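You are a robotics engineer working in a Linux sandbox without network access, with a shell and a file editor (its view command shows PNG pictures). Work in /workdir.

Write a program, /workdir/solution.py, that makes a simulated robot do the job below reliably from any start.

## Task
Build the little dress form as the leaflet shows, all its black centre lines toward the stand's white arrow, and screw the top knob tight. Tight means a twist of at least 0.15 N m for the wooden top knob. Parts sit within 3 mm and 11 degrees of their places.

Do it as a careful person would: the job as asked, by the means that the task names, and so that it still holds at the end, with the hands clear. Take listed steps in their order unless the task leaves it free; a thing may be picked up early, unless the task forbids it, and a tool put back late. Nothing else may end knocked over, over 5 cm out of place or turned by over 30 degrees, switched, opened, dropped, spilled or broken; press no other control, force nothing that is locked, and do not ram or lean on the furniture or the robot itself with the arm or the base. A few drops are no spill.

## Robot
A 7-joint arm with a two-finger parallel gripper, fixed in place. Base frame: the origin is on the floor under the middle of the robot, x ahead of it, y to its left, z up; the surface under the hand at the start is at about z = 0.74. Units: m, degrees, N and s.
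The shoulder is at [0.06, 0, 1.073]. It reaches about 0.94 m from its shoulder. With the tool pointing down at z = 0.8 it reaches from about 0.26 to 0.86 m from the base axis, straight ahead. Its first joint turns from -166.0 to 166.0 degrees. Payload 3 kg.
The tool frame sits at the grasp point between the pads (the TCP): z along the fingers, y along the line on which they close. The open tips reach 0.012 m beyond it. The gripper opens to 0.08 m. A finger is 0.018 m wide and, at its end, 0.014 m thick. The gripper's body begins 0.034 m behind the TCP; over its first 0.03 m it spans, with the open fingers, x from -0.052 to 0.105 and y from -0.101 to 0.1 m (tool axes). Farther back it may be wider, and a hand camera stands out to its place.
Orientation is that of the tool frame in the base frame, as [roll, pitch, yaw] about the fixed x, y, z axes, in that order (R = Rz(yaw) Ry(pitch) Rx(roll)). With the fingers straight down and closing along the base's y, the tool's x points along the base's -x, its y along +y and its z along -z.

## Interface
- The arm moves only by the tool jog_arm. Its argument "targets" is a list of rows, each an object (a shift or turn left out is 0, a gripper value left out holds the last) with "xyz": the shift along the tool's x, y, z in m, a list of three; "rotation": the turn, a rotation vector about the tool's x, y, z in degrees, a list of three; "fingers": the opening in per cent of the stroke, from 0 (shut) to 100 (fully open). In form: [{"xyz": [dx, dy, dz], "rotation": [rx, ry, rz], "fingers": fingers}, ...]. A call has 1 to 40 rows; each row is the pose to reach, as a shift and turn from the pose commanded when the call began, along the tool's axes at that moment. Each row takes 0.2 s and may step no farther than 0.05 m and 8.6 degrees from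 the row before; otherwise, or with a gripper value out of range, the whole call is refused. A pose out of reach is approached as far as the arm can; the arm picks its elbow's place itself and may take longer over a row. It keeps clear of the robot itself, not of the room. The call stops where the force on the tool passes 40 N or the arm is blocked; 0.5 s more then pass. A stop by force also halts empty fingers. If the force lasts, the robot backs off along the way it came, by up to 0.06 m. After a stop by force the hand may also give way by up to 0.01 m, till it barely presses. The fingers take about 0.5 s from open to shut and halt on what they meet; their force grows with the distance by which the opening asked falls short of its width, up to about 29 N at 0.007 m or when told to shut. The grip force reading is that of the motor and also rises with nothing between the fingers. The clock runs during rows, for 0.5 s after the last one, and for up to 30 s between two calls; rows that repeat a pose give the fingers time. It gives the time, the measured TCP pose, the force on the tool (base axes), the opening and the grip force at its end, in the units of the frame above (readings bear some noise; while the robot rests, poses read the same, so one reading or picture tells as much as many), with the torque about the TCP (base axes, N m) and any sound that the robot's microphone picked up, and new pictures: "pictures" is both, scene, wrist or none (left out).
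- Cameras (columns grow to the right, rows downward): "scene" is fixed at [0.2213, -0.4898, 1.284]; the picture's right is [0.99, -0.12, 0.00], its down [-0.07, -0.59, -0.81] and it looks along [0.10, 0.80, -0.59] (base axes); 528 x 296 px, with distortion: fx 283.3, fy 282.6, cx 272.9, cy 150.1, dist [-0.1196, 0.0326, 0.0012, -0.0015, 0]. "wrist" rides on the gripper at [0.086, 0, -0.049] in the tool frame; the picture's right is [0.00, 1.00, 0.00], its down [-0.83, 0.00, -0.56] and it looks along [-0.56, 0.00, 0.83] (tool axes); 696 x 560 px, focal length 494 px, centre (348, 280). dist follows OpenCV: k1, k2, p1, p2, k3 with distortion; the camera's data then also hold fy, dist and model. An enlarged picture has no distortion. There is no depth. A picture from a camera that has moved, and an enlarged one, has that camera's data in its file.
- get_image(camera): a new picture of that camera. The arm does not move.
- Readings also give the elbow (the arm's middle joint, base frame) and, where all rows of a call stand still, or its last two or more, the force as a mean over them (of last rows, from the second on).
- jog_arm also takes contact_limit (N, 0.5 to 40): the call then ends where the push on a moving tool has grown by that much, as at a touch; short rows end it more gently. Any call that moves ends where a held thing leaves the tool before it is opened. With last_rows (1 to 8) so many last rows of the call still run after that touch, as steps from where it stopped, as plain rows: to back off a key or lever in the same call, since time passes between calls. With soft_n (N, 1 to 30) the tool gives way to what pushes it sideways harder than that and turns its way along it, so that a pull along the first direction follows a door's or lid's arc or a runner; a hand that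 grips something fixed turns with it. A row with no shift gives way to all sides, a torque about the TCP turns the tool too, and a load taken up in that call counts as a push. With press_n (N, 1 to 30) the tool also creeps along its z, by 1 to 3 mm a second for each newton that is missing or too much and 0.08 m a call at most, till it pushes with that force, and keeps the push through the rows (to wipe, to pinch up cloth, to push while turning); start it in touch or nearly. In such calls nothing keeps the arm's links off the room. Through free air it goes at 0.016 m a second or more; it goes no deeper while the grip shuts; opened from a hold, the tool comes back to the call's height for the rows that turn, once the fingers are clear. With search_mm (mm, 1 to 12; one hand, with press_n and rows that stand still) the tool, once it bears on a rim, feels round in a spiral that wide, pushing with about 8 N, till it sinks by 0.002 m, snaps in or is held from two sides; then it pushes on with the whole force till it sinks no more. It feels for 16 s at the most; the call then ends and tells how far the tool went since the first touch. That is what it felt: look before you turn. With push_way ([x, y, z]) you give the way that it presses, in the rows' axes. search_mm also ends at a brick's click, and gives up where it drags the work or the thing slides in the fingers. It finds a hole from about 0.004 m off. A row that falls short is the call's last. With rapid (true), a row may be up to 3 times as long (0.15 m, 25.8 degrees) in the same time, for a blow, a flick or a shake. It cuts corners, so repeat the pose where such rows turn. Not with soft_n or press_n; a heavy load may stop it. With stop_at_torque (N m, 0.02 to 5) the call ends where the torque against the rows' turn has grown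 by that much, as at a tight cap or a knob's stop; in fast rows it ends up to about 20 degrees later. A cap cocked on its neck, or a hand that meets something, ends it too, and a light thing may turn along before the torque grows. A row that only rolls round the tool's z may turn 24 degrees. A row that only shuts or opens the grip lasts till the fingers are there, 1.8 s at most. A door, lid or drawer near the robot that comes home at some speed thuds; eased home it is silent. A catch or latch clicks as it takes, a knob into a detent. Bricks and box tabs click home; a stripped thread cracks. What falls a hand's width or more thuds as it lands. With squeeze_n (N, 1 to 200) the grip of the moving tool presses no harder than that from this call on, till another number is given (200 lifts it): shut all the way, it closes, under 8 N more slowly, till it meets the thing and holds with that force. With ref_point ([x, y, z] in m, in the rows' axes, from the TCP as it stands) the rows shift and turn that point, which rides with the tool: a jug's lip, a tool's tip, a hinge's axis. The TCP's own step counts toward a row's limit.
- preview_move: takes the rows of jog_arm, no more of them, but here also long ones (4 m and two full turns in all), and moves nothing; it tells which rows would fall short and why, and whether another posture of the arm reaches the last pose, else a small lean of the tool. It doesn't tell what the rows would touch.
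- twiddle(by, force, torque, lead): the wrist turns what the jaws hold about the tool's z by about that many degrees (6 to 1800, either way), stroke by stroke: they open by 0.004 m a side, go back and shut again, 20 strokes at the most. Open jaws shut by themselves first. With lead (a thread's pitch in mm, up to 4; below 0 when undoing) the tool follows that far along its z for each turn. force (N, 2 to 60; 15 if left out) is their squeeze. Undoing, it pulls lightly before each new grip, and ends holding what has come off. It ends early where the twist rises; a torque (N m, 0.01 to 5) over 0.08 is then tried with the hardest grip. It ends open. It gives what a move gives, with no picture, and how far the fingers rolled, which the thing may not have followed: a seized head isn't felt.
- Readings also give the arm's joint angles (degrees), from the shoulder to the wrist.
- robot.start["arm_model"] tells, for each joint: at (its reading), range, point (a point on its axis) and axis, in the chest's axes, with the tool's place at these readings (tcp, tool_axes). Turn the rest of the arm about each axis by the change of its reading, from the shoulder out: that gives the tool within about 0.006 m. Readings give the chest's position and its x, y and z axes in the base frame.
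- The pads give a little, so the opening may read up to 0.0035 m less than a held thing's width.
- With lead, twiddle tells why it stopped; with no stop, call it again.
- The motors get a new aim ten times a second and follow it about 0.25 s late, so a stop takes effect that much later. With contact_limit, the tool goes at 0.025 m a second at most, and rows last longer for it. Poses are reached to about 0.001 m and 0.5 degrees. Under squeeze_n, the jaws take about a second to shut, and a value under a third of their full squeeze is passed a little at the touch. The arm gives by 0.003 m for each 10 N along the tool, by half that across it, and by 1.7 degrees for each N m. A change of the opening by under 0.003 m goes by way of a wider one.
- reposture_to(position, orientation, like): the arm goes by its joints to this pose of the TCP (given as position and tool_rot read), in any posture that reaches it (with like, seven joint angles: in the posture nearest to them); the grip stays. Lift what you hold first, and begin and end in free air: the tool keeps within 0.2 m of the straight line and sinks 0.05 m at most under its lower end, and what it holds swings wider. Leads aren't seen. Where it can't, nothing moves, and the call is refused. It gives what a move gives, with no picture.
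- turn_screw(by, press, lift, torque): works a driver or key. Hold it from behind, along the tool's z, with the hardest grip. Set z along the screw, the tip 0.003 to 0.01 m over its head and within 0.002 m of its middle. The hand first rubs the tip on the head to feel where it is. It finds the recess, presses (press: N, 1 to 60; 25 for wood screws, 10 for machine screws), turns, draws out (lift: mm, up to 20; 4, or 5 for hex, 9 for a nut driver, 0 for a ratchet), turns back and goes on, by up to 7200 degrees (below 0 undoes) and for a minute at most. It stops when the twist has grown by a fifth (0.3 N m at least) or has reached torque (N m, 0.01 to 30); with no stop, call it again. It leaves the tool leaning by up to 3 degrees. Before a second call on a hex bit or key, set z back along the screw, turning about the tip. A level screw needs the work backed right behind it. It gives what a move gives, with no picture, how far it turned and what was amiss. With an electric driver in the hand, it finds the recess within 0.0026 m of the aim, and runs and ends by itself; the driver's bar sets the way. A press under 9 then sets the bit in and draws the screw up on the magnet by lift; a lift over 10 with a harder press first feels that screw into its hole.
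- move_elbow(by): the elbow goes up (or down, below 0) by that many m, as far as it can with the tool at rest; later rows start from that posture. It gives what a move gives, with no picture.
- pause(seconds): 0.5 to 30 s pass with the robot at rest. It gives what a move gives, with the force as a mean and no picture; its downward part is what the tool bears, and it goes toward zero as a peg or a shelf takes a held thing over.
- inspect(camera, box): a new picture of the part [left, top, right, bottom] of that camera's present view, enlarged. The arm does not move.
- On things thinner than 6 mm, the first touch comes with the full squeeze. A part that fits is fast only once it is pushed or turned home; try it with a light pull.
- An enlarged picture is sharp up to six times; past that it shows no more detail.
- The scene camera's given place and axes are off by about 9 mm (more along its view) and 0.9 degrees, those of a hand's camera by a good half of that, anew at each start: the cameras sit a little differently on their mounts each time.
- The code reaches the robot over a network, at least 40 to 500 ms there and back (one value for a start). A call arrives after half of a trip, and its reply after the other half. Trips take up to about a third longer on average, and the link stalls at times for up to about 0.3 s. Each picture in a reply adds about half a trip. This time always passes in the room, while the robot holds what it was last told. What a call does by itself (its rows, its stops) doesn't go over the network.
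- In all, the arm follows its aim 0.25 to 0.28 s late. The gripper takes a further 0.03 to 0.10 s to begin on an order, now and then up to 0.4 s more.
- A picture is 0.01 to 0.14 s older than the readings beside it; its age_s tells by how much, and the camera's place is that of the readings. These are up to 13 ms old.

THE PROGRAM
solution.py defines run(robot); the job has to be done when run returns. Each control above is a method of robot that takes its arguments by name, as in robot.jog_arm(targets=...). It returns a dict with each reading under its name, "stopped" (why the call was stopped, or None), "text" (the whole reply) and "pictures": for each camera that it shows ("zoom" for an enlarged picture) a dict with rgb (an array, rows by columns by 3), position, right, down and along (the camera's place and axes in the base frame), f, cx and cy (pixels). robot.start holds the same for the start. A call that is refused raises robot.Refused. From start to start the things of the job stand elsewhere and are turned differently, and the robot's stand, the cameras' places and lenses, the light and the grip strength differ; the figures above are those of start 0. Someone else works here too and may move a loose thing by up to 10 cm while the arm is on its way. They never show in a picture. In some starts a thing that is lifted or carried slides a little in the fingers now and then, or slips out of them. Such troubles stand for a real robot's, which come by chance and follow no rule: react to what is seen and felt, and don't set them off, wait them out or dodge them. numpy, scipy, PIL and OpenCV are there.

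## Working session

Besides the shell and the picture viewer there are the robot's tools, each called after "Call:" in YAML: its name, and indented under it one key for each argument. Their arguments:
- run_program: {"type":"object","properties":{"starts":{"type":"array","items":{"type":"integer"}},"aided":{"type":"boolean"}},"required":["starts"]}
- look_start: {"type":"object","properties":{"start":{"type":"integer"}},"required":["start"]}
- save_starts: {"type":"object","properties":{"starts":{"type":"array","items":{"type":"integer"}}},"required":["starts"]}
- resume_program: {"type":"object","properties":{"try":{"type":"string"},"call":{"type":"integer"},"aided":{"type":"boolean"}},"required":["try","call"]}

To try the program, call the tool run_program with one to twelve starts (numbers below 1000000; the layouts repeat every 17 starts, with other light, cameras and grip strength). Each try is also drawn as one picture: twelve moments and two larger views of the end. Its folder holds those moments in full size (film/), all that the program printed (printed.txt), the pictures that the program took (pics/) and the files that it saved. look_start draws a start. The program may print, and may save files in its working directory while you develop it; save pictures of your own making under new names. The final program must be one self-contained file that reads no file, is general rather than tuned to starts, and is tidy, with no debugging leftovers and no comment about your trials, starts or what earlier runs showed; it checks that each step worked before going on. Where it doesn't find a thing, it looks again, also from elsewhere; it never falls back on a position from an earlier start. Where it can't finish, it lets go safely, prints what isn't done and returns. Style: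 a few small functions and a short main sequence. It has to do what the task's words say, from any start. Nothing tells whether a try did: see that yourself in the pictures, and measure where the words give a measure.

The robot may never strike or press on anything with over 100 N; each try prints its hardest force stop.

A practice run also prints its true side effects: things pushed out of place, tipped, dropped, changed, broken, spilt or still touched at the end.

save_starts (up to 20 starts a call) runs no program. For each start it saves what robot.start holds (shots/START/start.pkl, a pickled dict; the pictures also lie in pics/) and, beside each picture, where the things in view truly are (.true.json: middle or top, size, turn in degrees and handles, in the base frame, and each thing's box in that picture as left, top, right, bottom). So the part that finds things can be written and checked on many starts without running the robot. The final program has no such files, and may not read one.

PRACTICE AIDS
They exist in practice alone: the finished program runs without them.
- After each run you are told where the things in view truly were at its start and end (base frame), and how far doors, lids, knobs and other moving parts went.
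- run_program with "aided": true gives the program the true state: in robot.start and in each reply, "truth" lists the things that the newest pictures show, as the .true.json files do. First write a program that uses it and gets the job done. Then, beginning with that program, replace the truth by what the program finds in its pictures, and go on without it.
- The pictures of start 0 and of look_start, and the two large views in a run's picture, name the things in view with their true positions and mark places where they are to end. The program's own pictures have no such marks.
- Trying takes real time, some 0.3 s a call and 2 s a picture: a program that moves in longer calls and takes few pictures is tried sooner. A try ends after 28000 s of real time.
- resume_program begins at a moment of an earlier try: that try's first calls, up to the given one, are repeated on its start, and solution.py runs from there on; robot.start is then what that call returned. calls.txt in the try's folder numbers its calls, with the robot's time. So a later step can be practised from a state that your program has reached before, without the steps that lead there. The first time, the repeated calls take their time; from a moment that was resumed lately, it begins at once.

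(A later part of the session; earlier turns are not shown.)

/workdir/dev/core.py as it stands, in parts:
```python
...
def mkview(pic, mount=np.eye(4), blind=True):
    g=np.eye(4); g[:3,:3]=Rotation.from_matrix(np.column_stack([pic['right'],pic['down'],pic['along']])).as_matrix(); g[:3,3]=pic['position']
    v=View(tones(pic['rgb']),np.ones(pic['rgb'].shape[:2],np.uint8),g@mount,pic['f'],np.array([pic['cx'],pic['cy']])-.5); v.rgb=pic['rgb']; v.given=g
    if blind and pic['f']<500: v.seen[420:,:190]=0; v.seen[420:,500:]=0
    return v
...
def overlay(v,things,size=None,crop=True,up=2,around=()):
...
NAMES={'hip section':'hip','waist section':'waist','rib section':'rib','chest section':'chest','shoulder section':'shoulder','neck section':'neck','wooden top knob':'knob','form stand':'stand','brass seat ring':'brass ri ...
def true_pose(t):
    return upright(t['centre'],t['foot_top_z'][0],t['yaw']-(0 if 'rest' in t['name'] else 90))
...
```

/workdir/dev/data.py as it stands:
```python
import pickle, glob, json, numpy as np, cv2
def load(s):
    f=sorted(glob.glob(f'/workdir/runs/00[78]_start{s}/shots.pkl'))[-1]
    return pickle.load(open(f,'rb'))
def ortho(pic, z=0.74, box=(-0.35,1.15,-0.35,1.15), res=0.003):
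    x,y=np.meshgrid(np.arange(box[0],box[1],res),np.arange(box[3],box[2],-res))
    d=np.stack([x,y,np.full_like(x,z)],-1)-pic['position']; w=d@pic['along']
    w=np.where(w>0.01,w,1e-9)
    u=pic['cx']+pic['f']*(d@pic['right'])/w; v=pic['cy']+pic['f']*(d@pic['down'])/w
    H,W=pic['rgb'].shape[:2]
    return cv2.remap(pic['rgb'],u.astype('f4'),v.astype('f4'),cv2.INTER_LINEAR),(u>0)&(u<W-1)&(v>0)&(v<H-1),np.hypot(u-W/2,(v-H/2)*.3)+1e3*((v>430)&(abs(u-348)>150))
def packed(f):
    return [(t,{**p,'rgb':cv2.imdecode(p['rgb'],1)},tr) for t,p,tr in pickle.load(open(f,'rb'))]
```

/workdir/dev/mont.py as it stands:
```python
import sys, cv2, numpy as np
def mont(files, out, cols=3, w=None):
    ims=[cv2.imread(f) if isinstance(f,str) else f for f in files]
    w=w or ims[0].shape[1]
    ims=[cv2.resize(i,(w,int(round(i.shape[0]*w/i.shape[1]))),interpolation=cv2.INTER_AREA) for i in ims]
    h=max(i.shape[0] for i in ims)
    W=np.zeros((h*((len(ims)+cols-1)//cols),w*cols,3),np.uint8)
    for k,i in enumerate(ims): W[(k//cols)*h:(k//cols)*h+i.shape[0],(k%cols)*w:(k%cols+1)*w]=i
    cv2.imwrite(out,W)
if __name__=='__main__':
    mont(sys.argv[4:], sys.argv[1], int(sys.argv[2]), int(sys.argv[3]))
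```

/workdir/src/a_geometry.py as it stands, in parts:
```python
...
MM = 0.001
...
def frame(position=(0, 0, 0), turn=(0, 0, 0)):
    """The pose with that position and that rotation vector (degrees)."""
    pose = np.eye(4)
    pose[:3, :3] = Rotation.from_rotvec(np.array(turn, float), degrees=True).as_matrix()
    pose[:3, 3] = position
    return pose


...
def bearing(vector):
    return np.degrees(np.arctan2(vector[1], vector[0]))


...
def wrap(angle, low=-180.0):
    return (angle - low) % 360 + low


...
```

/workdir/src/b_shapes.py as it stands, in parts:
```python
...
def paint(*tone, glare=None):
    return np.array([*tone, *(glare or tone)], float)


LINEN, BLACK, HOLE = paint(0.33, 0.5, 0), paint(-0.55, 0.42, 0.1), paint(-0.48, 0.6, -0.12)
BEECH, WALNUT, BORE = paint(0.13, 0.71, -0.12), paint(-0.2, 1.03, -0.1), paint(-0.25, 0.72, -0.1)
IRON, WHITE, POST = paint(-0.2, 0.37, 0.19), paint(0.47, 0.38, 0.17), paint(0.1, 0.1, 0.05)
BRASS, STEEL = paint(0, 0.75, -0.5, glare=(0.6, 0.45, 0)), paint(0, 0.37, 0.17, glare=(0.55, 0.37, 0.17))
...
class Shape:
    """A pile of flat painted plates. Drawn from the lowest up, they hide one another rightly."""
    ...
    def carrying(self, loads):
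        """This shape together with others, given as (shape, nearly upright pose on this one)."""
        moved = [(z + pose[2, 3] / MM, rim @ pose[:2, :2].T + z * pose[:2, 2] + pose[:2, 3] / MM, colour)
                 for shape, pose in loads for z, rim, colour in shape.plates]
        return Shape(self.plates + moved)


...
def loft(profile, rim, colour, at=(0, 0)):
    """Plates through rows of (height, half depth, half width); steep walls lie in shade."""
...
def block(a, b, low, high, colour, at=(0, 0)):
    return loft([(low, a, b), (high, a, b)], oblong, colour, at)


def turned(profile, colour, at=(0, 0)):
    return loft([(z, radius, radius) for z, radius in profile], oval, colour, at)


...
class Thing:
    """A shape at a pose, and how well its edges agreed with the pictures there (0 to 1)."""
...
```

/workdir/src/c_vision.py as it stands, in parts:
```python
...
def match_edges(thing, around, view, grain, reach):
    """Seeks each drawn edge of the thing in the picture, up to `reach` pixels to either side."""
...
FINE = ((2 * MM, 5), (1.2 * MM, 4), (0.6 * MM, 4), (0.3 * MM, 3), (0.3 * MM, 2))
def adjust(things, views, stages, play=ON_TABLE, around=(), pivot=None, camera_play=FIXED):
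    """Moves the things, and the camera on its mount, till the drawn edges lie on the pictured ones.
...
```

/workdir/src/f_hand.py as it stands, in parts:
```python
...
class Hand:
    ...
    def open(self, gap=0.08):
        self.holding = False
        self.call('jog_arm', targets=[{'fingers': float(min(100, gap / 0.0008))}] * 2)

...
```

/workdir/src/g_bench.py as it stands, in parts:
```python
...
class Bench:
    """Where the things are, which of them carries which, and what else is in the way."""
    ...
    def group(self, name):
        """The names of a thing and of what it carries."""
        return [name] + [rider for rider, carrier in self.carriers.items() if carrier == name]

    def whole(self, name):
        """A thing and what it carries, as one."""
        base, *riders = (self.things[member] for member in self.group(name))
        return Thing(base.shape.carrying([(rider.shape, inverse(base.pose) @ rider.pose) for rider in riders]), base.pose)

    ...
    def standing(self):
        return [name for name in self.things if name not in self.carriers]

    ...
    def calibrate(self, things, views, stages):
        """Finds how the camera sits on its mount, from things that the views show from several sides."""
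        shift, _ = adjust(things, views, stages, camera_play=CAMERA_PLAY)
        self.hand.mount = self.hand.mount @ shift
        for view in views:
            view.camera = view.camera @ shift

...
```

Call:
run_program:
  starts: [43,44,45,46,47,48,49,50]
  aided: true

```text
start 43: the program ran to its end; ended at 53 s after 20 calls; force stops 0; side effects: none; picture: runs/013_start43/film.png
truly, at the start (base frame, m): form stand middle [0.537, 0.347, 0.864], turned 56.0 degrees; brass seat ring middle [0.489, 0.159, 0.751], turned 115.0 degrees; hip section middle [0.393, 0.24, 0.758], turned 5.0 degrees; waist section middle [0.652, -0.016, 0.756], turned -102.0 degrees; rib section middle [0.136, 0.486, 0.754], turned 60.0 degrees; chest section middle [0.707, 0.125, 0.756], turned 0.0 degrees; shoulder section middle [0.463, 0.501, 0.755], turned -47.0 degrees; neck section middle [0.313, 0.443, 0.75], turned -136.0 degrees; steel neck ring middle [0.518, 0.095, 0.751], turned 115.0 degrees; padded arm middle [0.801, 0.23, 0.835], turned -8.0 degrees; padded arm middle [0.74, 0.239, 0.835], turned 172.0 degrees; wooden top knob middle [0.447, 0.067, 0.755], turned -41.0 degrees; ring rest middle [0.502, 0.129, 0.744], turned -65.0 degrees
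truly, at the end (base frame, m): form stand middle [0.537, 0.347, 0.864], turned 56.0 degrees; brass seat ring middle [0.489, 0.159, 0.751], turned 115.0 degrees; hip section middle [0.393, 0.24, 0.758], turned 5.0 degrees; waist section middle [0.652, -0.016, 0.756], turned -102.0 degrees; rib section middle [0.136, 0.486, 0.754], turned 60.0 degrees; chest section middle [0.707, 0.125, 0.756], turned 0.0 degrees; shoulder section middle [0.463, 0.501, 0.755], turned -47.0 degrees; neck section middle [0.313, 0.443, 0.75], turned -136.0 degrees; steel neck ring middle [0.518, 0.095, 0.751], turned 115.0 degrees; padded arm middle [0.801, 0.23, 0.835], turned -8.0 degrees; padded arm middle [0.74, 0.239, 0.835], turned 172.0 degrees; wooden top knob middle [0.447, 0.067, 0.755], turned -41.0 degrees; arm rest middle [0.77, 0.234, 0.82], turned -8.0 degrees; dress form leaflet middle [0.51, 0.656, 0.873], turned -46.0 degrees; ring rest middle [0.502, 0.129, 0.744], turned -65.0 degrees
  mount [ 0.92  2.12 12.52] [ 0.44  0.2  -0.22] 9 views [0.63]
  missing []
  mount [ 0.74  1.42 11.89] [ 0.28  0.23 -0.22] 9 views [0.81, 0.83, 0.8, 0.78, 0.73, 0.81, 0.68, 0.6, 0.77, 0.64]
  e0 survey 29s table (732.7,-232.3,740.0) yaw 45.1 tilt 0.0 [0.583 1.474]

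start 44: the program ran to its end; ended at 53 s after 21 calls; force stops 0; side effects: none; picture: runs/013_start44/film.png
truly, at the start (base frame, m): form stand middle [0.653, 0.442, 0.864], turned 141.0 degrees; brass seat ring middle [0.646, 0.261, 0.751], turned 133.0 degrees; hip section middle [0.386, 0.407, 0.758], turned 175.0 degrees; waist section middle [0.524, 0.316, 0.756], turned 166.0 degrees; rib section middle [0.255, 0.655, 0.754], turned 73.0 degrees; chest section middle [0.574, 0.176, 0.756], turned 17.0 degrees; shoulder section middle [0.347, 0.557, 0.755], turned -173.0 degrees; neck section middle [0.253, 0.456, 0.75], turned -42.0 degrees; steel neck ring middle [0.694, 0.209, 0.751], turned 133.0 degrees; padded arm middle [0.816, 0.304, 0.835], turned -82.0 degrees; padded arm middle [0.808, 0.365, 0.835], turned 98.0 degrees; wooden top knob middle [0.582, 0.522, 0.755], turned 29.0 degrees; ring rest middle [0.668, 0.237, 0.744], turned -47.0 degrees
truly, at the end (base frame, m): form stand middle [0.653, 0.442, 0.864], turned 141.0 degrees; brass seat ring middle [0.646, 0.261, 0.751], turned 133.0 degrees; hip section middle [0.386, 0.407, 0.758], turned 175.0 degrees; waist section middle [0.524, 0.316, 0.756], turned 166.0 degrees; rib section middle [0.255, 0.655, 0.754], turned 73.0 degrees; chest section middle [0.574, 0.176, 0.756], turned 17.0 degrees; shoulder section middle [0.347, 0.557, 0.755], turned -173.0 degrees; neck section middle [0.253, 0.456, 0.75], turned -42.0 degrees; steel neck ring middle [0.694, 0.209, 0.751], turned 133.0 degrees; padded arm middle [0.816, 0.304, 0.835], turned -82.0 degrees; padded arm middle [0.808, 0.365, 0.835], turned 98.0 degrees; wooden top knob middle [0.582,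 0.522, 0.755], turned 29.0 degrees; arm rest middle [0.812, 0.334, 0.82], turned -82.0 degrees; ring rest middle [0.668, 0.237, 0.744], turned -47.0 degrees; dress form leaflet middle [0.532, 0.753, 0.873], turned -45.0 degrees
  mount [ 3.34  0.75 -3.54] [0.15 0.33 0.05] 9 views [0.56]
  missing []
  mount [ 3.77  0.43 -4.95] [0.02 0.28 0.04] 9 views [0.78, 0.8, 0.8, 0.76, 0.73, 0.8, 0.74, 0.53, 0.72, 0.54]
  e0 survey 33s table (770.2,-130.7,740.0) yaw 45.1 tilt 0.0 [0.581 1.434]

start 45: the program ran to its end; ended at 53 s after 21 calls; force stops 0; side effects: none; picture: runs/013_start45/film.png
truly, at the start (base frame, m): form stand middle [0.472, 0.338, 0.864], turned -126.0 degrees; brass seat ring middle [0.592, 0.191, 0.751], turned 148.0 degrees; hip section middle [0.35, 0.207, 0.758], turned 11.0 degrees; waist section middle [0.656, 0.386, 0.756], turned -26.0 degrees; rib section middle [0.263, 0.335, 0.754], turned 73.0 degrees; chest section middle [0.517, 0.098, 0.756], turned -7.0 degrees; shoulder section middle [0.178, 0.612, 0.755], turned 69.0 degrees; neck section middle [0.317, 0.514, 0.75], turned -111.0 degrees; padded arm middle [0.761, 0.256, 0.835], turned -20.0 degrees; padded arm middle [0.702, 0.277, 0.835], turned 160.0 degrees; wooden top knob middle [0.376, 0.399, 0.755], turned -140.0 degrees; dress form leaflet middle [0.433, 0.646, 0.873], turned -44.0 degrees; thick washer middle [0.02, 0.6, 0.755], turned -45.0 degrees; yellow fly weight middle [0.095, 0.668, 0.753], turned 135.0 degrees; washer rest middle [0.0, 0.58, 0.748], turned -45.0 degrees; yellow fly weight middle [0.152, 0.725, 0.753], turned 135.0 degrees
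truly, at the end (base frame, m): form stand middle [0.472, 0.338, 0.864], turned -126.0 degrees; brass seat ring middle [0.592, 0.191, 0.751], turned 148.0 degrees; hip section middle [0.35, 0.207, 0.758], turned 11.0 degrees; waist section middle [0.656, 0.386, 0.756], turned -26.0 degrees; rib section middle [0.263, 0.335, 0.754], turned 73.0 degrees; chest section middle [0.517, 0.098, 0.756], turned -7.0 degrees; shoulder section middle [0.178, 0.612, 0.755], turned 69.0 degrees; neck section middle [0.317, 0.514, 0.75], turned -111.0 degrees; padded arm middle [0.761, 0.256, 0.835], turned -20.0 degrees; padded arm middle [0.702, 0.277, 0.835], turned 160.0 degrees; wooden top knob middle [0.376, 0.399, 0.755], turned -140.0 degrees; arm rest middle [0.731, 0.267, 0.82], turned -20.0 degrees; dress form leaflet middle [0.433, 0.646, 0.873], turned -44.0 degrees; ring rest middle [0.619, 0.174, 0.744], turned -32.0 degrees
  mount [ 4.52 -1.43  4.39] [-0.13  0.06  0.3 ] 9 views [0.59]
  missing []
  mount [ 4.89 -2.11  2.93] [-0.33  0.01  0.26] 9 views [0.8, 0.82, 0.8, 0.79, 0.73, 0.82, 0.75, 0.55, 0.76, 0.61]
  e0 survey 29s table (665.8,-231.5,740.0) yaw 45.1 tilt 0.0 [0.585 1.395]

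start 46: the program ran to its end; ended at 57 s after 18 calls; force stops 0; side effects: none; picture: runs/013_start46/film.png
truly, at the start (base frame, m): form stand middle [0.33, 0.518, 0.864], turned -118.0 degrees; brass seat ring middle [0.388, 0.385, 0.751], turned 146.0 degrees; hip section middle [0.181, 0.65, 0.758], turned 52.0 degrees; waist section middle [0.685, 0.431, 0.756], turned 115.0 degrees; rib section middle [0.021, 0.647, 0.754], turned 177.0 degrees; chest section middle [0.486, 0.182, 0.756], turned -129.0 degrees; shoulder section middle [0.219, 0.757, 0.755], turned 131.0 degrees; neck section middle [0.241, 0.421, 0.75], turned 69.0 degrees; steel neck ring middle [0.446, 0.346, 0.751], turned 146.0 degrees; padded arm middle [0.534, 0.446, 0.835], turned -81.0 degrees; padded arm middle [0.524, 0.508, 0.835], turned 99.0 degrees; wooden top knob middle [0.375, 0.241, 0.755], turned 1.0 degrees
truly, at the end (base frame, m): form stand middle [0.33, 0.518, 0.864], turned -118.0 degrees; brass seat ring middle [0.388, 0.385, 0.751], turned 146.0 degrees; hip section middle [0.181, 0.65, 0.758], turned 52.0 degrees; waist section middle [0.685, 0.431, 0.756], turned 115.0 degrees; rib section middle [0.021, 0.647, 0.754], turned 177.0 degrees; chest section middle [0.486, 0.182, 0.756], turned -129.0 degrees; shoulder section middle [0.219, 0.757, 0.755], turned 131.0 degrees; neck section middle [0.241, 0.421, 0.75], turned 69.0 degrees; steel neck ring middle [0.446, 0.346, 0.751], turned 146.0 degrees; padded arm middle [0.534, 0.446, 0.835], turned -81.0 degrees; padded arm middle [0.524, 0.508, 0.835], turned 99.0 degrees; wooden top knob middle [0.375, 0.241, 0.755], turned 1.0 degrees; arm rest middle [0.529, 0.477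, 0.82], turned -81.0 degrees; ring rest middle [0.415, 0.367, 0.744], turned -34.0 degrees; dress form leaflet middle [0.356, 0.879, 0.873], turned -45.0 degrees
  mount [-1.63  1.47  0.09] [-0.49  0.21  0.24] 8 views [0.64]
  missing []
  mount [-1.42  1.   -0.67] [-0.63  0.19  0.24] 8 views [0.82, 0.85, 0.78, 0.79, 0.73, 0.81, 0.76, 0.61, 0.77, 0.57]
  e0 survey 25s table (590.3,-25.6,740.0) yaw 44.7 tilt 0.0 [0.577 1.245]

start 47: the program ran to its end; ended at 51 s after 19 calls; force stops 0; side effects: none; picture: runs/013_start47/film.png
truly, at the start (base frame, m): form stand middle [0.501, 0.534, 0.864], turned -64.0 degrees; brass seat ring middle [0.421, 0.425, 0.751], turned 139.0 degrees; hip section middle [0.157, 0.719, 0.758], turned -26.0 degrees; waist section middle [0.341, 0.344, 0.756], turned -99.0 degrees; rib section middle [0.248, 0.575, 0.754], turned 170.0 degrees; chest section middle [0.727, 0.327, 0.756], turned -137.0 degrees; shoulder section middle [0.283, 0.448, 0.755], turned -135.0 degrees; neck section middle [0.203, 0.492, 0.75], turned 58.0 degrees; steel neck ring middle [0.474, 0.379, 0.751], turned 139.0 degrees; padded arm middle [0.678, 0.444, 0.835], turned -36.0 degrees; padded arm middle [0.628, 0.48, 0.835], turned 144.0 degrees; wooden top knob middle [0.096, 0.53, 0.755], turned -108.0 degrees; ring rest middle [0.445, 0.404, 0.744], turned -41.0 degrees; arm rest middle [0.653, 0.462, 0.82], turned -36.0 degrees
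truly, at the end (base frame, m): form stand middle [0.501, 0.534, 0.864], turned -64.0 degrees; brass seat ring middle [0.421, 0.425, 0.751], turned 139.0 degrees; hip section middle [0.157, 0.719, 0.758], turned -26.0 degrees; waist section middle [0.341, 0.344, 0.756], turned -99.0 degrees; rib section middle [0.248, 0.575, 0.754], turned 170.0 degrees; chest section middle [0.727, 0.327, 0.756], turned -137.0 degrees; shoulder section middle [0.283, 0.448, 0.755], turned -135.0 degrees; neck section middle [0.203, 0.492, 0.75], turned 58.0 degrees; steel neck ring middle [0.474, 0.379, 0.751], turned 139.0 degrees; padded arm middle [0.678, 0.444, 0.835], turned -36.0 degrees; padded arm middle [0.628, 0.48, 0.835], turned 144.0 degrees; wooden top knob middle [0.096, 0.53, 0.755], turned -108.0 degrees; arm rest middle [0.653, 0.462, 0.82], turned -36.0 degrees; ring rest middle [0.445, 0.404, 0.744], turned -41.0 degrees; dress form leaflet middle [0.359, 0.842, 0.873], turned -40.0 degrees
  mount [ -2.73   2.5  -12.63] [-0.33 -0.61  0.33] 8 views [0.61]
  missing []
  mount [ -2.94   2.77 -14.85] [-0.38 -0.58  0.31] 8 views [0.81, 0.83, 0.8, 0.8, 0.73, 0.81, 0.76, 0.58, 0.77, 0.6]
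  e0 survey 30s table (591.8,-27.1,740.0) yaw 44.7 tilt 0.0 [0.581 1.25 ]

start 48: the program ran to its end; ended at 52 s after 21 calls; force stops 0; side effects: none; picture: runs/013_start48/film.png
truly, at the start (base frame, m): form stand middle [0.58, 0.298, 0.864], turned 66.0 degrees; brass seat ring middle [0.647, 0.168, 0.751], turned 112.0 degrees; hip section middle [0.343, 0.529, 0.758], turned 66.0 degrees; waist section middle [0.489, 0.452, 0.756], turned 146.0 degrees; rib section middle [0.216, 0.406, 0.754], turned -162.0 degrees; chest section middle [0.596, 0.042, 0.756], turned 162.0 degrees; shoulder section middle [0.441, 0.221, 0.755], turned 140.0 degrees; neck section middle [0.3, 0.349, 0.75], turned -147.0 degrees; steel neck ring middle [0.674, 0.103, 0.751], turned 112.0 degrees; padded arm middle [0.843, 0.127, 0.835], turned -78.0 degrees; padded arm middle [0.83, 0.188, 0.835], turned 102.0 degrees; ring rest middle [0.66, 0.138, 0.744], turned -68.0 degrees; dress form leaflet middle [0.533, 0.632, 0.873], turned -45.0 degrees; arm rest middle [0.837, 0.158, 0.82], turned -78.0 degrees
truly, at the end (base frame, m): form stand middle [0.58, 0.298, 0.864], turned 66.0 degrees; brass seat ring middle [0.647, 0.168, 0.751], turned 112.0 degrees; hip section middle [0.343, 0.529, 0.758], turned 66.0 degrees; waist section middle [0.489, 0.452, 0.756], turned 146.0 degrees; rib section middle [0.216, 0.406, 0.754], turned -162.0 degrees; chest section middle [0.596, 0.042, 0.756], turned 162.0 degrees; shoulder section middle [0.441, 0.221, 0.755], turned 140.0 degrees; neck section middle [0.3, 0.349, 0.75], turned -147.0 degrees; steel neck ring middle [0.674, 0.103, 0.751], turned 112.0 degrees; padded arm middle [0.843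, 0.127, 0.835], turned -78.0 degrees; padded arm middle [0.83, 0.188, 0.835], turned 102.0 degrees; wooden top knob middle [0.259, 0.594, 0.755], turned -14.0 degrees; ring rest middle [0.66, 0.138, 0.744], turned -68.0 degrees; dress form leaflet middle [0.533, 0.632, 0.873], turned -45.0 degrees; arm rest middle [0.837, 0.158, 0.82], turned -78.0 degrees
  mount [ 2.39  0.26 -0.44] [ 0.18 -0.07 -0.27] 9 views [0.63]
  missing []
  mount [ 2.53 -0.81 -0.91] [-0.03 -0.09 -0.3 ] 9 views [0.83, 0.82, 0.81, 0.8, 0.75, 0.81, 0.72, 0.59, 0.77, 0.58]
  e0 survey 30s table (768.7,-267.9,740.0) yaw 45.1 tilt 0.0 [0.583 1.519]

start 49: the program ran to its end; ended at 54 s after 20 calls; force stops 0; side effects: none; picture: runs/013_start49/film.png
truly, at the start (base frame, m): form stand middle [0.436, 0.54, 0.864], turned -137.0 degrees; brass seat ring middle [0.516, 0.319, 0.751], turned 136.0 degrees; hip section middle [0.37, 0.397, 0.758], turned -137.0 degrees; waist section middle [0.449, 0.213, 0.756], turned -118.0 degrees; rib section middle [0.181, 0.512, 0.754], turned 40.0 degrees; chest section middle [0.584, 0.47, 0.756], turned 148.0 degrees; shoulder section middle [0.343, 0.66, 0.755], turned -54.0 degrees; neck section middle [0.248, 0.611, 0.75], turned 118.0 degrees; steel neck ring middle [0.566, 0.27, 0.751], turned 136.0 degrees; padded arm middle [0.754, 0.282, 0.835], turned -68.0 degrees; padded arm middle [0.73, 0.339, 0.835], turned 112.0 degrees; wooden top knob middle [0.249, 0.4, 0.755], turned -124.0 degrees; thick washer middle [0.016, 0.666, 0.755], turned -45.0 degrees; washer rest middle [0.035, 0.686, 0.748], turned -45.0 degrees
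truly, at the end (base frame, m): form stand middle [0.436, 0.54, 0.864], turned -137.0 degrees; brass seat ring middle [0.516, 0.319, 0.751], turned 136.0 degrees; hip section middle [0.37, 0.397, 0.758], turned -137.0 degrees; waist section middle [0.449, 0.213, 0.756], turned -118.0 degrees; rib section middle [0.181, 0.512, 0.754], turned 40.0 degrees; chest section middle [0.584, 0.47, 0.756], turned 148.0 degrees; shoulder section middle [0.343, 0.66, 0.755], turned -54.0 degrees; neck section middle [0.248, 0.611, 0.75], turned 118.0 degrees; steel neck ring middle [0.566, 0.27, 0.751], turned 136.0 degrees; padded arm middle [0.754, 0.282, 0.835], turned -68.0 degrees; padded arm middle [0.73, 0.339, 0.835], turned 112.0 degrees; wooden top knob middle [0.249, 0.4, 0.755], turned -124.0 degrees; dress form leaflet middle [0.429, 0.807, 0.873], turned -44.0 degrees; ring rest middle [0.539, 0.296, 0.744], turned -44.0 degrees
  mount [-1.88  2.94 -5.16] [ 0.08 -0.09 -0.37] 9 views [0.58]
  missing []
  mount [-1.48  2.64 -6.89] [-0.05 -0.16 -0.38] 9 views [0.8, 0.81, 0.78, 0.78, 0.73, 0.8, 0.76, 0.54, 0.75, 0.6]
  e0 survey 30s table (696.2,-131.6,740.0) yaw 44.7 tilt 0.0 [0.581 1.398]

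start 50: the program ran to its end; ended at 50 s after 21 calls; force stops 0; side effects: none; picture: runs/013_start50/film.png
truly, at the start (base frame, m): form stand middle [0.456, 0.276, 0.864], turned -82.0 degrees; brass seat ring middle [0.549, 0.145, 0.751], turned 129.0 degrees; hip section middle [0.293, 0.333, 0.758], turned -123.0 degrees; waist section middle [0.515, 0.024, 0.756], turned -104.0 degrees; rib section middle [0.325, 0.459, 0.754], turned 125.0 degrees; chest section middle [0.675, -0.028, 0.756], turned 171.0 degrees; shoulder section middle [0.13, 0.457, 0.755], turned 16.0 degrees; neck section middle [0.229, 0.419, 0.75], turned 180.0 degrees; steel neck ring middle [0.594, 0.091, 0.751], turned 129.0 degrees; padded arm middle [0.649, 0.184, 0.835], turned -72.0 degrees; padded arm middle [0.63, 0.243, 0.835], turned 108.0 degrees; wooden top knob middle [0.312, 0.225, 0.755], turned 83.0 degrees; ring rest middle [0.57, 0.12, 0.744], turned -51.0 degrees; arm rest middle [0.64, 0.213, 0.82], turned -72.0 degrees
truly, at the end (base frame, m): form stand middle [0.456, 0.276, 0.864], turned -82.0 degrees; brass seat ring middle [0.549, 0.145, 0.751], turned 129.0 degrees; hip section middle [0.293, 0.333, 0.758], turned -123.0 degrees; waist section middle [0.515, 0.024, 0.756], turned -104.0 degrees; rib section middle [0.325, 0.459, 0.754], turned 125.0 degrees; chest section middle [0.675, -0.028, 0.756], turned 171.0 degrees; shoulder section middle [0.13, 0.457, 0.755], turned 16.0 degrees; neck section middle [0.229, 0.419, 0.75], turned 180.0 degrees; steel neck ring middle [0.594, 0.091, 0.751], turned 129.0 degrees; padded arm middle [0.649, 0.184, 0.835], turned -72.0 degrees; padded arm middle [0.63, 0.243,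 0.835], turned 108.0 degrees; wooden top knob middle [0.312, 0.225, 0.755], turned 83.0 degrees; arm rest middle [0.64, 0.213, 0.82], turned -72.0 degrees; ring rest middle [0.57, 0.12, 0.744], turned -51.0 degrees; dress form leaflet middle [0.462, 0.588, 0.873], turned -49.0 degrees
  mount [-1.15 -1.29 -0.91] [ 0.15  0.06 -0.44] 9 views [0.59]
  missing []
  mount [-0.93 -1.26 -1.79] [ 0.06  0.04 -0.45] 9 views [0.82, 0.83, 0.81, 0.78, 0.75, 0.82, 0.75, 0.56, 0.75, 0.53]
  e0 survey 32s table (700.0,-264.0,740.0) yaw 45.0 tilt 0.0 [0.583 1.459]
```

```bash
cd /workdir
cat >> dev/core.py <<'E'
def getlog(d):
    if isinstance(d,int): d=sorted(glob.glob(f'/workdir/runs/01[23]_start{d}'))[-1]
    elif not d.startswith('/'): d='/workdir/runs/'+d
    return pickle.load(open(d+'/log.pkl','rb'))
def logview(L,i,mount=None):
    r=L['views'][i]; v=mkview({**r['pic'],'rgb':cv2.imdecode(r['pic']['rgb'],1)},r['mount'] if mount is None else mount,False)
    v.seen=np.unpackbits(r['seen']).reshape(560,696); v.number=i; v.tool=r['pose']; return v
def logtruth(L,idx):
    T={}
    for i in idx:
        for t in L['views'][i]['truth'] or []:
            if t['name']=='padded arm': T.setdefault('arms',{})[t['yaw']]=t
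            else: T[NAMES.get(t['name'],t['name'])]=t
    return T
class NoHand:
    def __init__(s,m): s.mount=m; s.gap=.08; s.calibrated=True
def logbench(st):
    b=Bench(NoHand(st['mount'])); b.carriers=dict(st['carriers']); b.found=set(st['found'])
    for n,p in st['poses'].items(): b.things[n].pose=p
    return b
def surveyed(s):
    L=getlog(s); e=L['events'][0]; b=logbench(e['before']); V=[logview(L,i,b.hand.mount) for i in e['views']]
    return b,V,logtruth(L,e['views'])
E
cat > dev/n1.py <<'E'
exec(open('dev/core.py').read())
E={}
for s in range(34,51):
    b,V,T=surveyed(s); o=[]
    for n in b.standing():
        p=b.things[n].pose; q=true_pose(T[n]); d=(p[:2,3]-q[:2,3])*1e3; y=0 if n=='knob' else wrap(bearing(p[:,0])-bearing(q[:,0]))
        if n=='arm rest': y=(y+90)%180-90
        o.append((d,y))
    m=np.median([d for d,_ in o],0)
    print(s,m.round(1),' '.join(f"{n[:3]} {np.linalg.norm(d-m):.1f}/{y:.0f}" for n,(d,y) in zip(b.standing(),o)))
b,V,T=surveyed(35)
mont([overlay(V[i],[b.things['stand']],660,up=3) for i in (6,7,8)]+[overlay(V[i],[b.things[n] for n in b.group('arm rest')],660,up=4) for i in (0,5,6)],'m.png',3)
E
python3 dev/n1.py
```

```text
34 [0.6 1. ] hip 0.3/-0 wai 0.4/0 rib 0.6/-0 che 0.3/0 sho 0.5/-0 nec 0.2/-2 kno 0.7/0 sta 0.3/0 rin 0.1/1 arm 1.2/-1
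35 [-0.5  0.2] hip 0.2/-1 wai 0.2/0 rib 0.6/-0 che 0.2/-0 sho 0.7/0 nec 0.2/1 kno 0.5/0 sta 0.7/-1 rin 0.7/0 arm 1.4/-1
36 [-0.1  0. ] hip 0.3/0 wai 0.2/-0 rib 0.3/0 che 0.2/0 sho 0.4/-0 nec 0.5/1 kno 0.7/0 sta 0.2/-1 rin 0.5/0 arm 0.3/0
37 [ 0.4 -1.1] hip 0.4/-0 wai 0.4/-1 rib 0.7/0 che 0.2/-0 sho 0.3/0 nec 0.2/-0 kno 0.5/0 sta 0.1/-1 rin 0.6/0 arm 1.0/-0
38 [-0.3 -0.7] hip 0.6/0 wai 0.7/-0 rib 0.2/1 che 0.2/0 sho 0.4/0 nec 0.5/-0 kno 0.4/0 sta 0.1/144 rin 0.3/-0 arm 0.2/-0
39 [0.6 0.7] hip 0.3/-0 wai 0.6/0 rib 0.4/0 che 0.5/-0 sho 0.1/-0 nec 0.8/-1 kno 0.4/0 sta 0.3/1 rin 0.5/0 arm 0.2/-0
40 [-0.1 -2. ] hip 0.3/-0 wai 0.1/-0 rib 0.6/0 che 0.4/-0 sho 0.2/-0 nec 0.5/1 kno 0.2/0 sta 0.4/1 rin 0.4/-1 arm 0.3/0
41 [-0.6 -0. ] hip 0.4/0 wai 0.5/0 rib 0.6/-0 che 0.4/0 sho 0.1/0 nec 0.2/-0 kno 0.1/0 sta 0.4/-1 rin 0.4/0 arm 1.1/0
42 [-0.8 -0.2] hip 0.5/-0 wai 0.4/-0 rib 0.3/0 che 0.6/0 sho 0.6/0 nec 0.4/0 kno 0.1/0 sta 0.6/-1 rin 1.0/-0 arm 0.8/0
43 [-1.1 -0.1] hip 0.5/-0 wai 0.2/0 rib 0.3/-0 che 0.2/-0 sho 0.4/-0 nec 0.1/1 kno 1.1/0 sta 0.3/0 rin 0.2/0 arm 0.9/0
44 [ 1.  -1.4] hip 0.0/-0 wai 0.3/-0 rib 0.5/-0 che 0.5/0 sho 0.5/0 nec 0.0/0 kno 0.3/0 sta 0.2/0 rin 0.0/0 arm 0.3/0
45 [ 0.2 -0.2] hip 0.3/-0 wai 0.2/0 rib 0.4/0 che 0.3/1 sho 0.5/0 nec 0.6/0 kno 0.4/0 sta 0.2/1 rin 0.6/1 arm 0.4/0
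46 [0.2 0.3] hip 0.2/-0 wai 0.4/1 rib 0.4/-0 che 0.3/1 sho 0.2/0 nec 0.7/-0 kno 0.7/0 sta 0.1/1 rin 0.3/0 arm 0.2/0
47 [ 0.3 -0.8] hip 0.3/-0 wai 0.1/0 rib 0.5/-0 che 0.3/0 sho 0.5/-0 nec 0.7/-0 kno 0.5/0 sta 0.6/0 rin 0.5/0 arm 0.1/-0
48 [-0.6 -0.2] hip 0.6/0 wai 0.3/0 rib 0.7/-1 che 0.6/0 sho 0.3/-0 nec 0.5/1 kno 0.2/0 sta 0.1/-1 rin 0.4/0 arm 1.7/-1
49 [0.1 0.2] hip 0.4/0 wai 0.2/0 rib 0.5/0 che 0.4/1 sho 0.4/0 nec 0.3/0 kno 0.0/0 sta 0.2/1 rin 0.6/-0 arm 0.5/-0
50 [0.9 0.7] hip 0.4/0 wai 0.5/-0 rib 0.1/-0 che 0.6/0 sho 0.5/-0 nec 0.6/-1 kno 0.9/0 sta 0.5/-0 rin 0.1/1 arm 0.9/0
```

View /workdir/m.png

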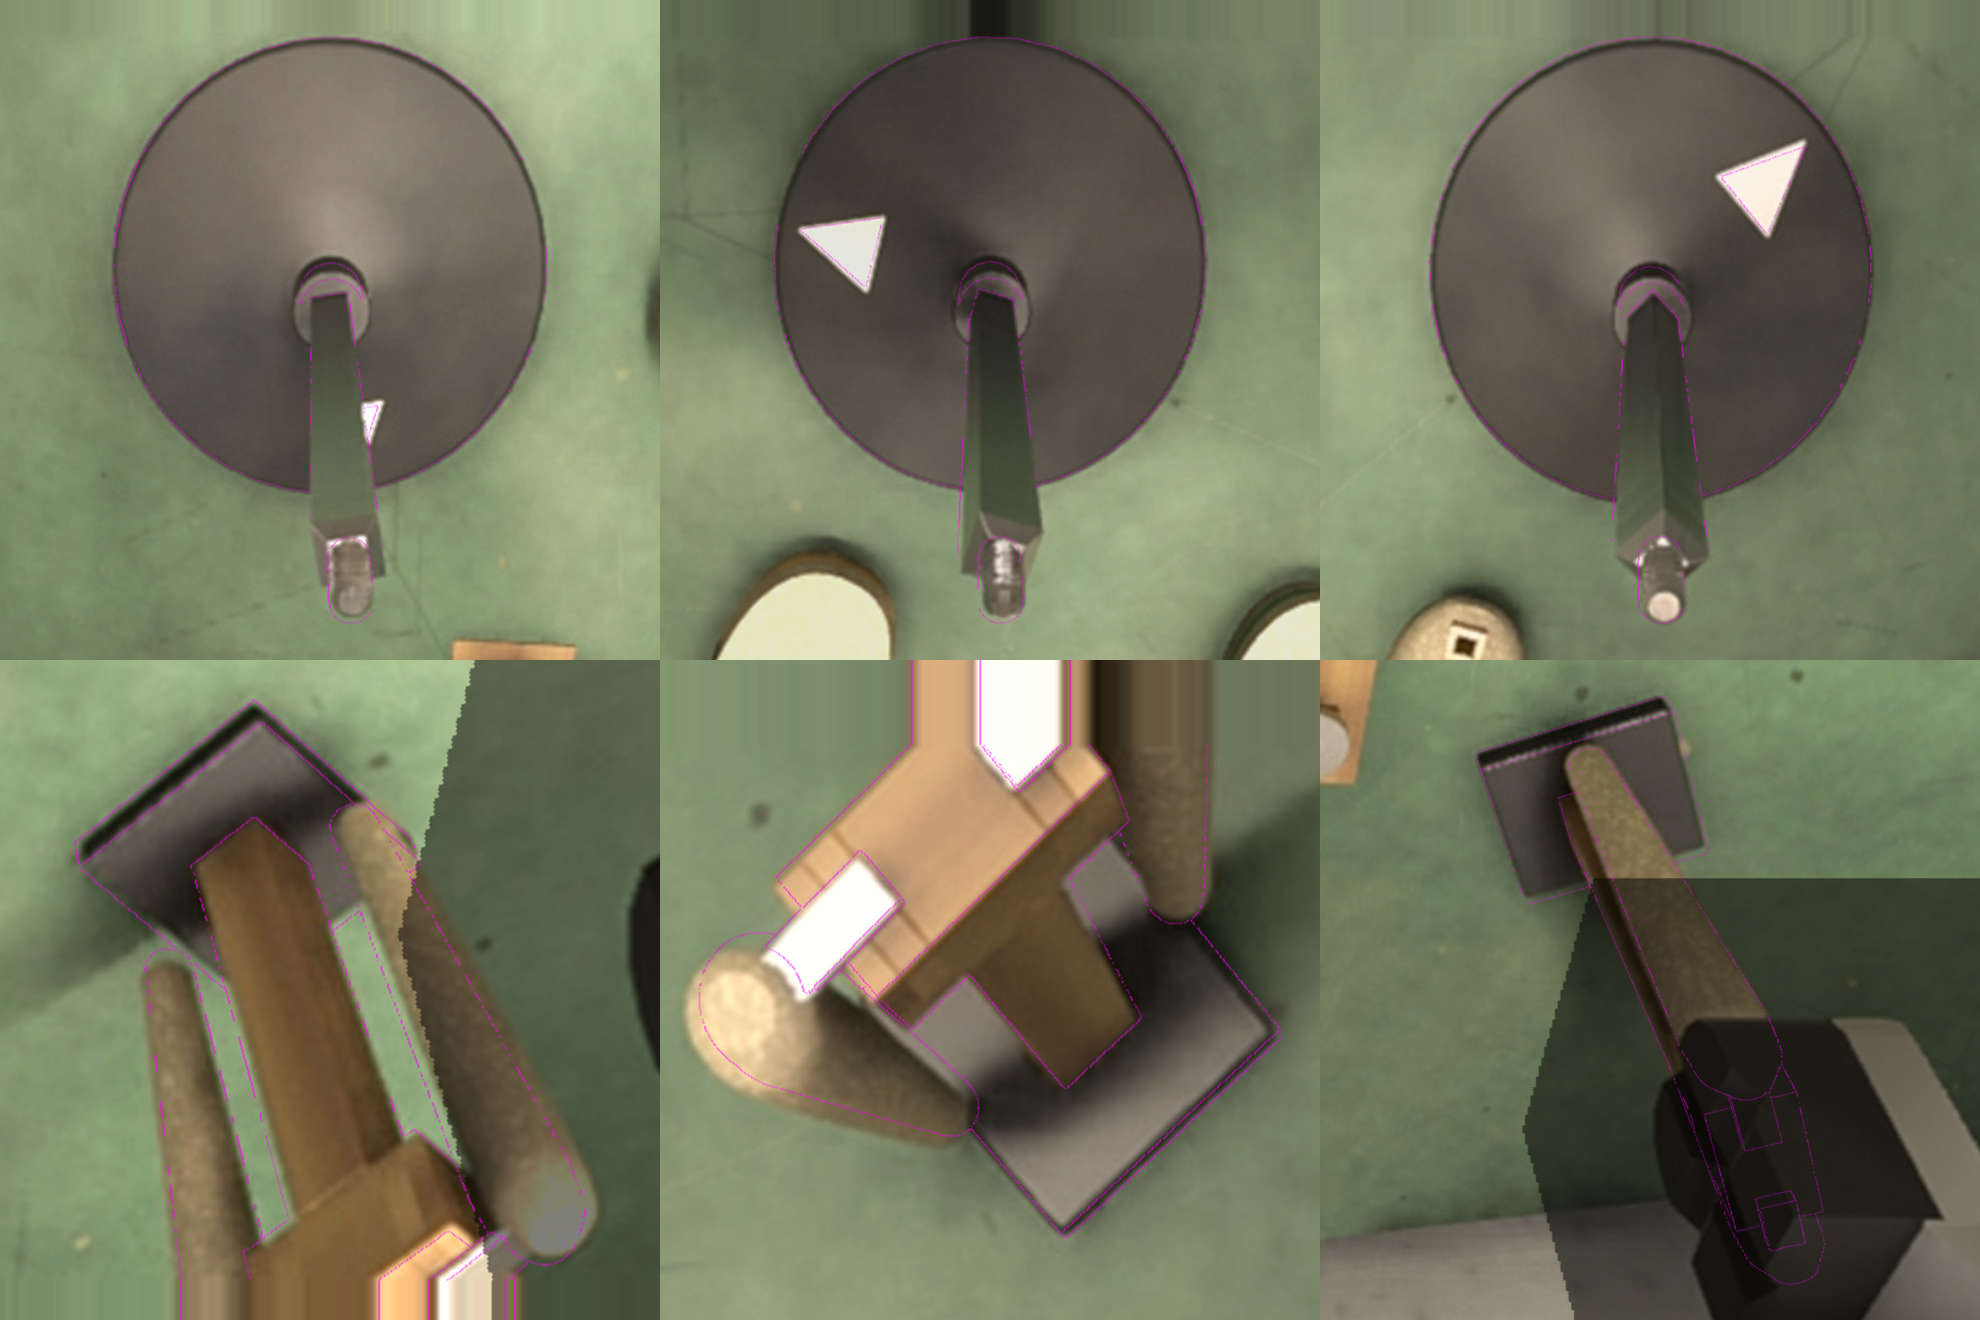

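```bash
cd /workdir && cat > dev/fit.py <<'E'
def fitdims(build, P, data, grain=0.3*MM, rounds=3, steps=(1,.5,.25), repose=None):
    """data: list of [pose, views, around]; maximise mean agreement by coordinate search"""
    def score(P):
        sh=build(**P); a=[]
        for pose,V,around in data:
            for v in V:
                e=match_edges(Thing(sh,pose),around,v,grain,2)
                if e: a.append(e.agreement)
        return np.concatenate(a).mean()
    for st in steps:
        if repose:
            for d in data: t=Thing(build(**P),d[0]); repose(t,d); d[0]=t.pose
        best=score(P)
        for k in P:
            for sg in (1,-1):
                moved=False
                for _ in range(5):
                    Q={**P,k:P[k]+sg*st}; s=score(Q)
                    if s>best+1e-4: P,best,moved=Q,s,True
                    else: break
                if moved: break
        print(round(best,3),P,flush=True)
    return P
E
cat > dev/n2.py <<'E'
exec(open('dev/core.py').read()); exec(open('dev/fit.py').read())
POST=paint(-0.3,0.1,0.05,glare=(0.2,0.3,0.15))
def stand(R,h,cone,cr,tip,back,w,az,pe,ce,sr,top):
    return Shape(turned([(0,R),(h,R),(h+.1,R-.5),(cone,cr),(cone+.1,cr),(50,cr)],IRON)+[(az,np.array([[tip,0],[back,w],[back,-w]]),WHITE)]
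       +loft([(50,5,5),(pe,5,5),(ce,3,3)],oblong,POST)+turned([(ce,sr),(top-1,sr),(top,sr-1)],STEEL))
def arm(off=28,r0=6.5,r1=9.5,r2=12,z2=-10,r3=11,r4=6,top=7,hx0=-4,hx1=20,hw=4.8,hz=3.5):
    return Shape(turned([(-136,r0),(-70,r1),(z2,r2),(0,r3),(top,r4)],LINEN,(off,0))+block((hx1-hx0)/2,hw,.5,hz,STEEL,((hx1+hx0)/2,0))+block(3,3,-20,.4,STEEL))
def rest(b,bh,c,bz,l,w,peg,**a):
    return Shape(block(b,b,0,bh,IRON)+block(c,c,bh,bz,BEECH)+block(l,w,bz,160,BEECH)).carrying([(arm(**a),frame(turn=[0,0,k])@frame([peg*MM,0,.16],[0,3,0])) for k in (0,180)])
def job(k):
    data=[]
    for s in (34,35,36,39,40,43,46,47,50):
        b,V,T=surveyed(s)
        ws=[b.whole(n) for n in b.standing() if n not in('stand','arm rest')]; b.calibrate(ws,V,FINE)
        if k==0: data.append([b.things['stand'].pose,V[-3:]+V[1:2],[]])
        else: data.append([b.things['arm rest'].pose,V,[]])
    rp=lambda t,d: adjust([t],d[1],FINE)
    if k==0: fitdims(stand,dict(R=66,h=5,cone=18,cr=10,tip=59,back=35,w=11,az=16,pe=226,ce=231,sr=3,top=249),data,repose=rp)
    else: fitdims(rest,dict(b=35,bh=10,c=12,bz=132,l=26.5,w=12,peg=17,off=28,r0=6.5,r1=9.5,r2=12,z2=-10,r3=11,r4=6,top=7,hx0=-4,hx1=20,hw=4.8,hz=3.5),data,repose=rp)
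with Pool(2) as p: p.map(job,[0,1])
E
time python3 dev/n2.py
```

```text
0.687 {'R': 66, 'h': 5, 'cone': 19, 'cr': 10, 'tip': 60, 'back': 35, 'w': 11, 'az': 15, 'pe': 228, 'ce': 232, 'sr': 3, 'top': 248}
0.697 {'R': 66, 'h': 5, 'cone': 19.5, 'cr': 10.5, 'tip': 60, 'back': 35, 'w': 11, 'az': 15, 'pe': 228.5, 'ce': 232, 'sr': 3, 'top': 247.5}
0.697 {'b': 34, 'bh': 8, 'c': 11, 'bz': 134, 'l': 27.5, 'w': 12, 'peg': 17, 'off': 28, 'r0': 7.5, 'r1': 10.5, 'r2': 12, 'z2': -10, 'r3': 11, 'r4': 5, 'top': 7, 'hx0': -4, 'hx1': 18, 'hw': 4.8, 'hz': 2.5}
0.701 {'R': 66, 'h': 5, 'cone': 20.75, 'cr': 10.5, 'tip': 59.75, 'back': 35.25, 'w': 11.25, 'az': 14.75, 'pe': 228.5, 'ce': 232, 'sr': 3, 'top': 247.5}
0.714 {'b': 34, 'bh': 8, 'c': 11, 'bz': 134.5, 'l': 27.0, 'w': 12, 'peg': 16.5, 'off': 28, 'r0': 7.0, 'r1': 10.5, 'r2': 12, 'z2': -10, 'r3': 11, 'r4': 5, 'top': 7, 'hx0': -3.5, 'hx1': 18.5, 'hw': 4.8, 'hz': 2.0}
0.721 {'b': 34, 'bh': 8.25, 'c': 11.25, 'bz': 134.5, 'l': 27.0, 'w': 12, 'peg': 16.5, 'off': 27.75, 'r0': 7.0, 'r1': 10.25, 'r2': 12, 'z2': -10, 'r3': 11, 'r4': 5, 'top': 7, 'hx0': -3.5, 'hx1': 18.5, 'hw': 4.55, 'hz': 2.25}
real	1m39.301s
user	2m29.939s
sys	0m0.762s
```

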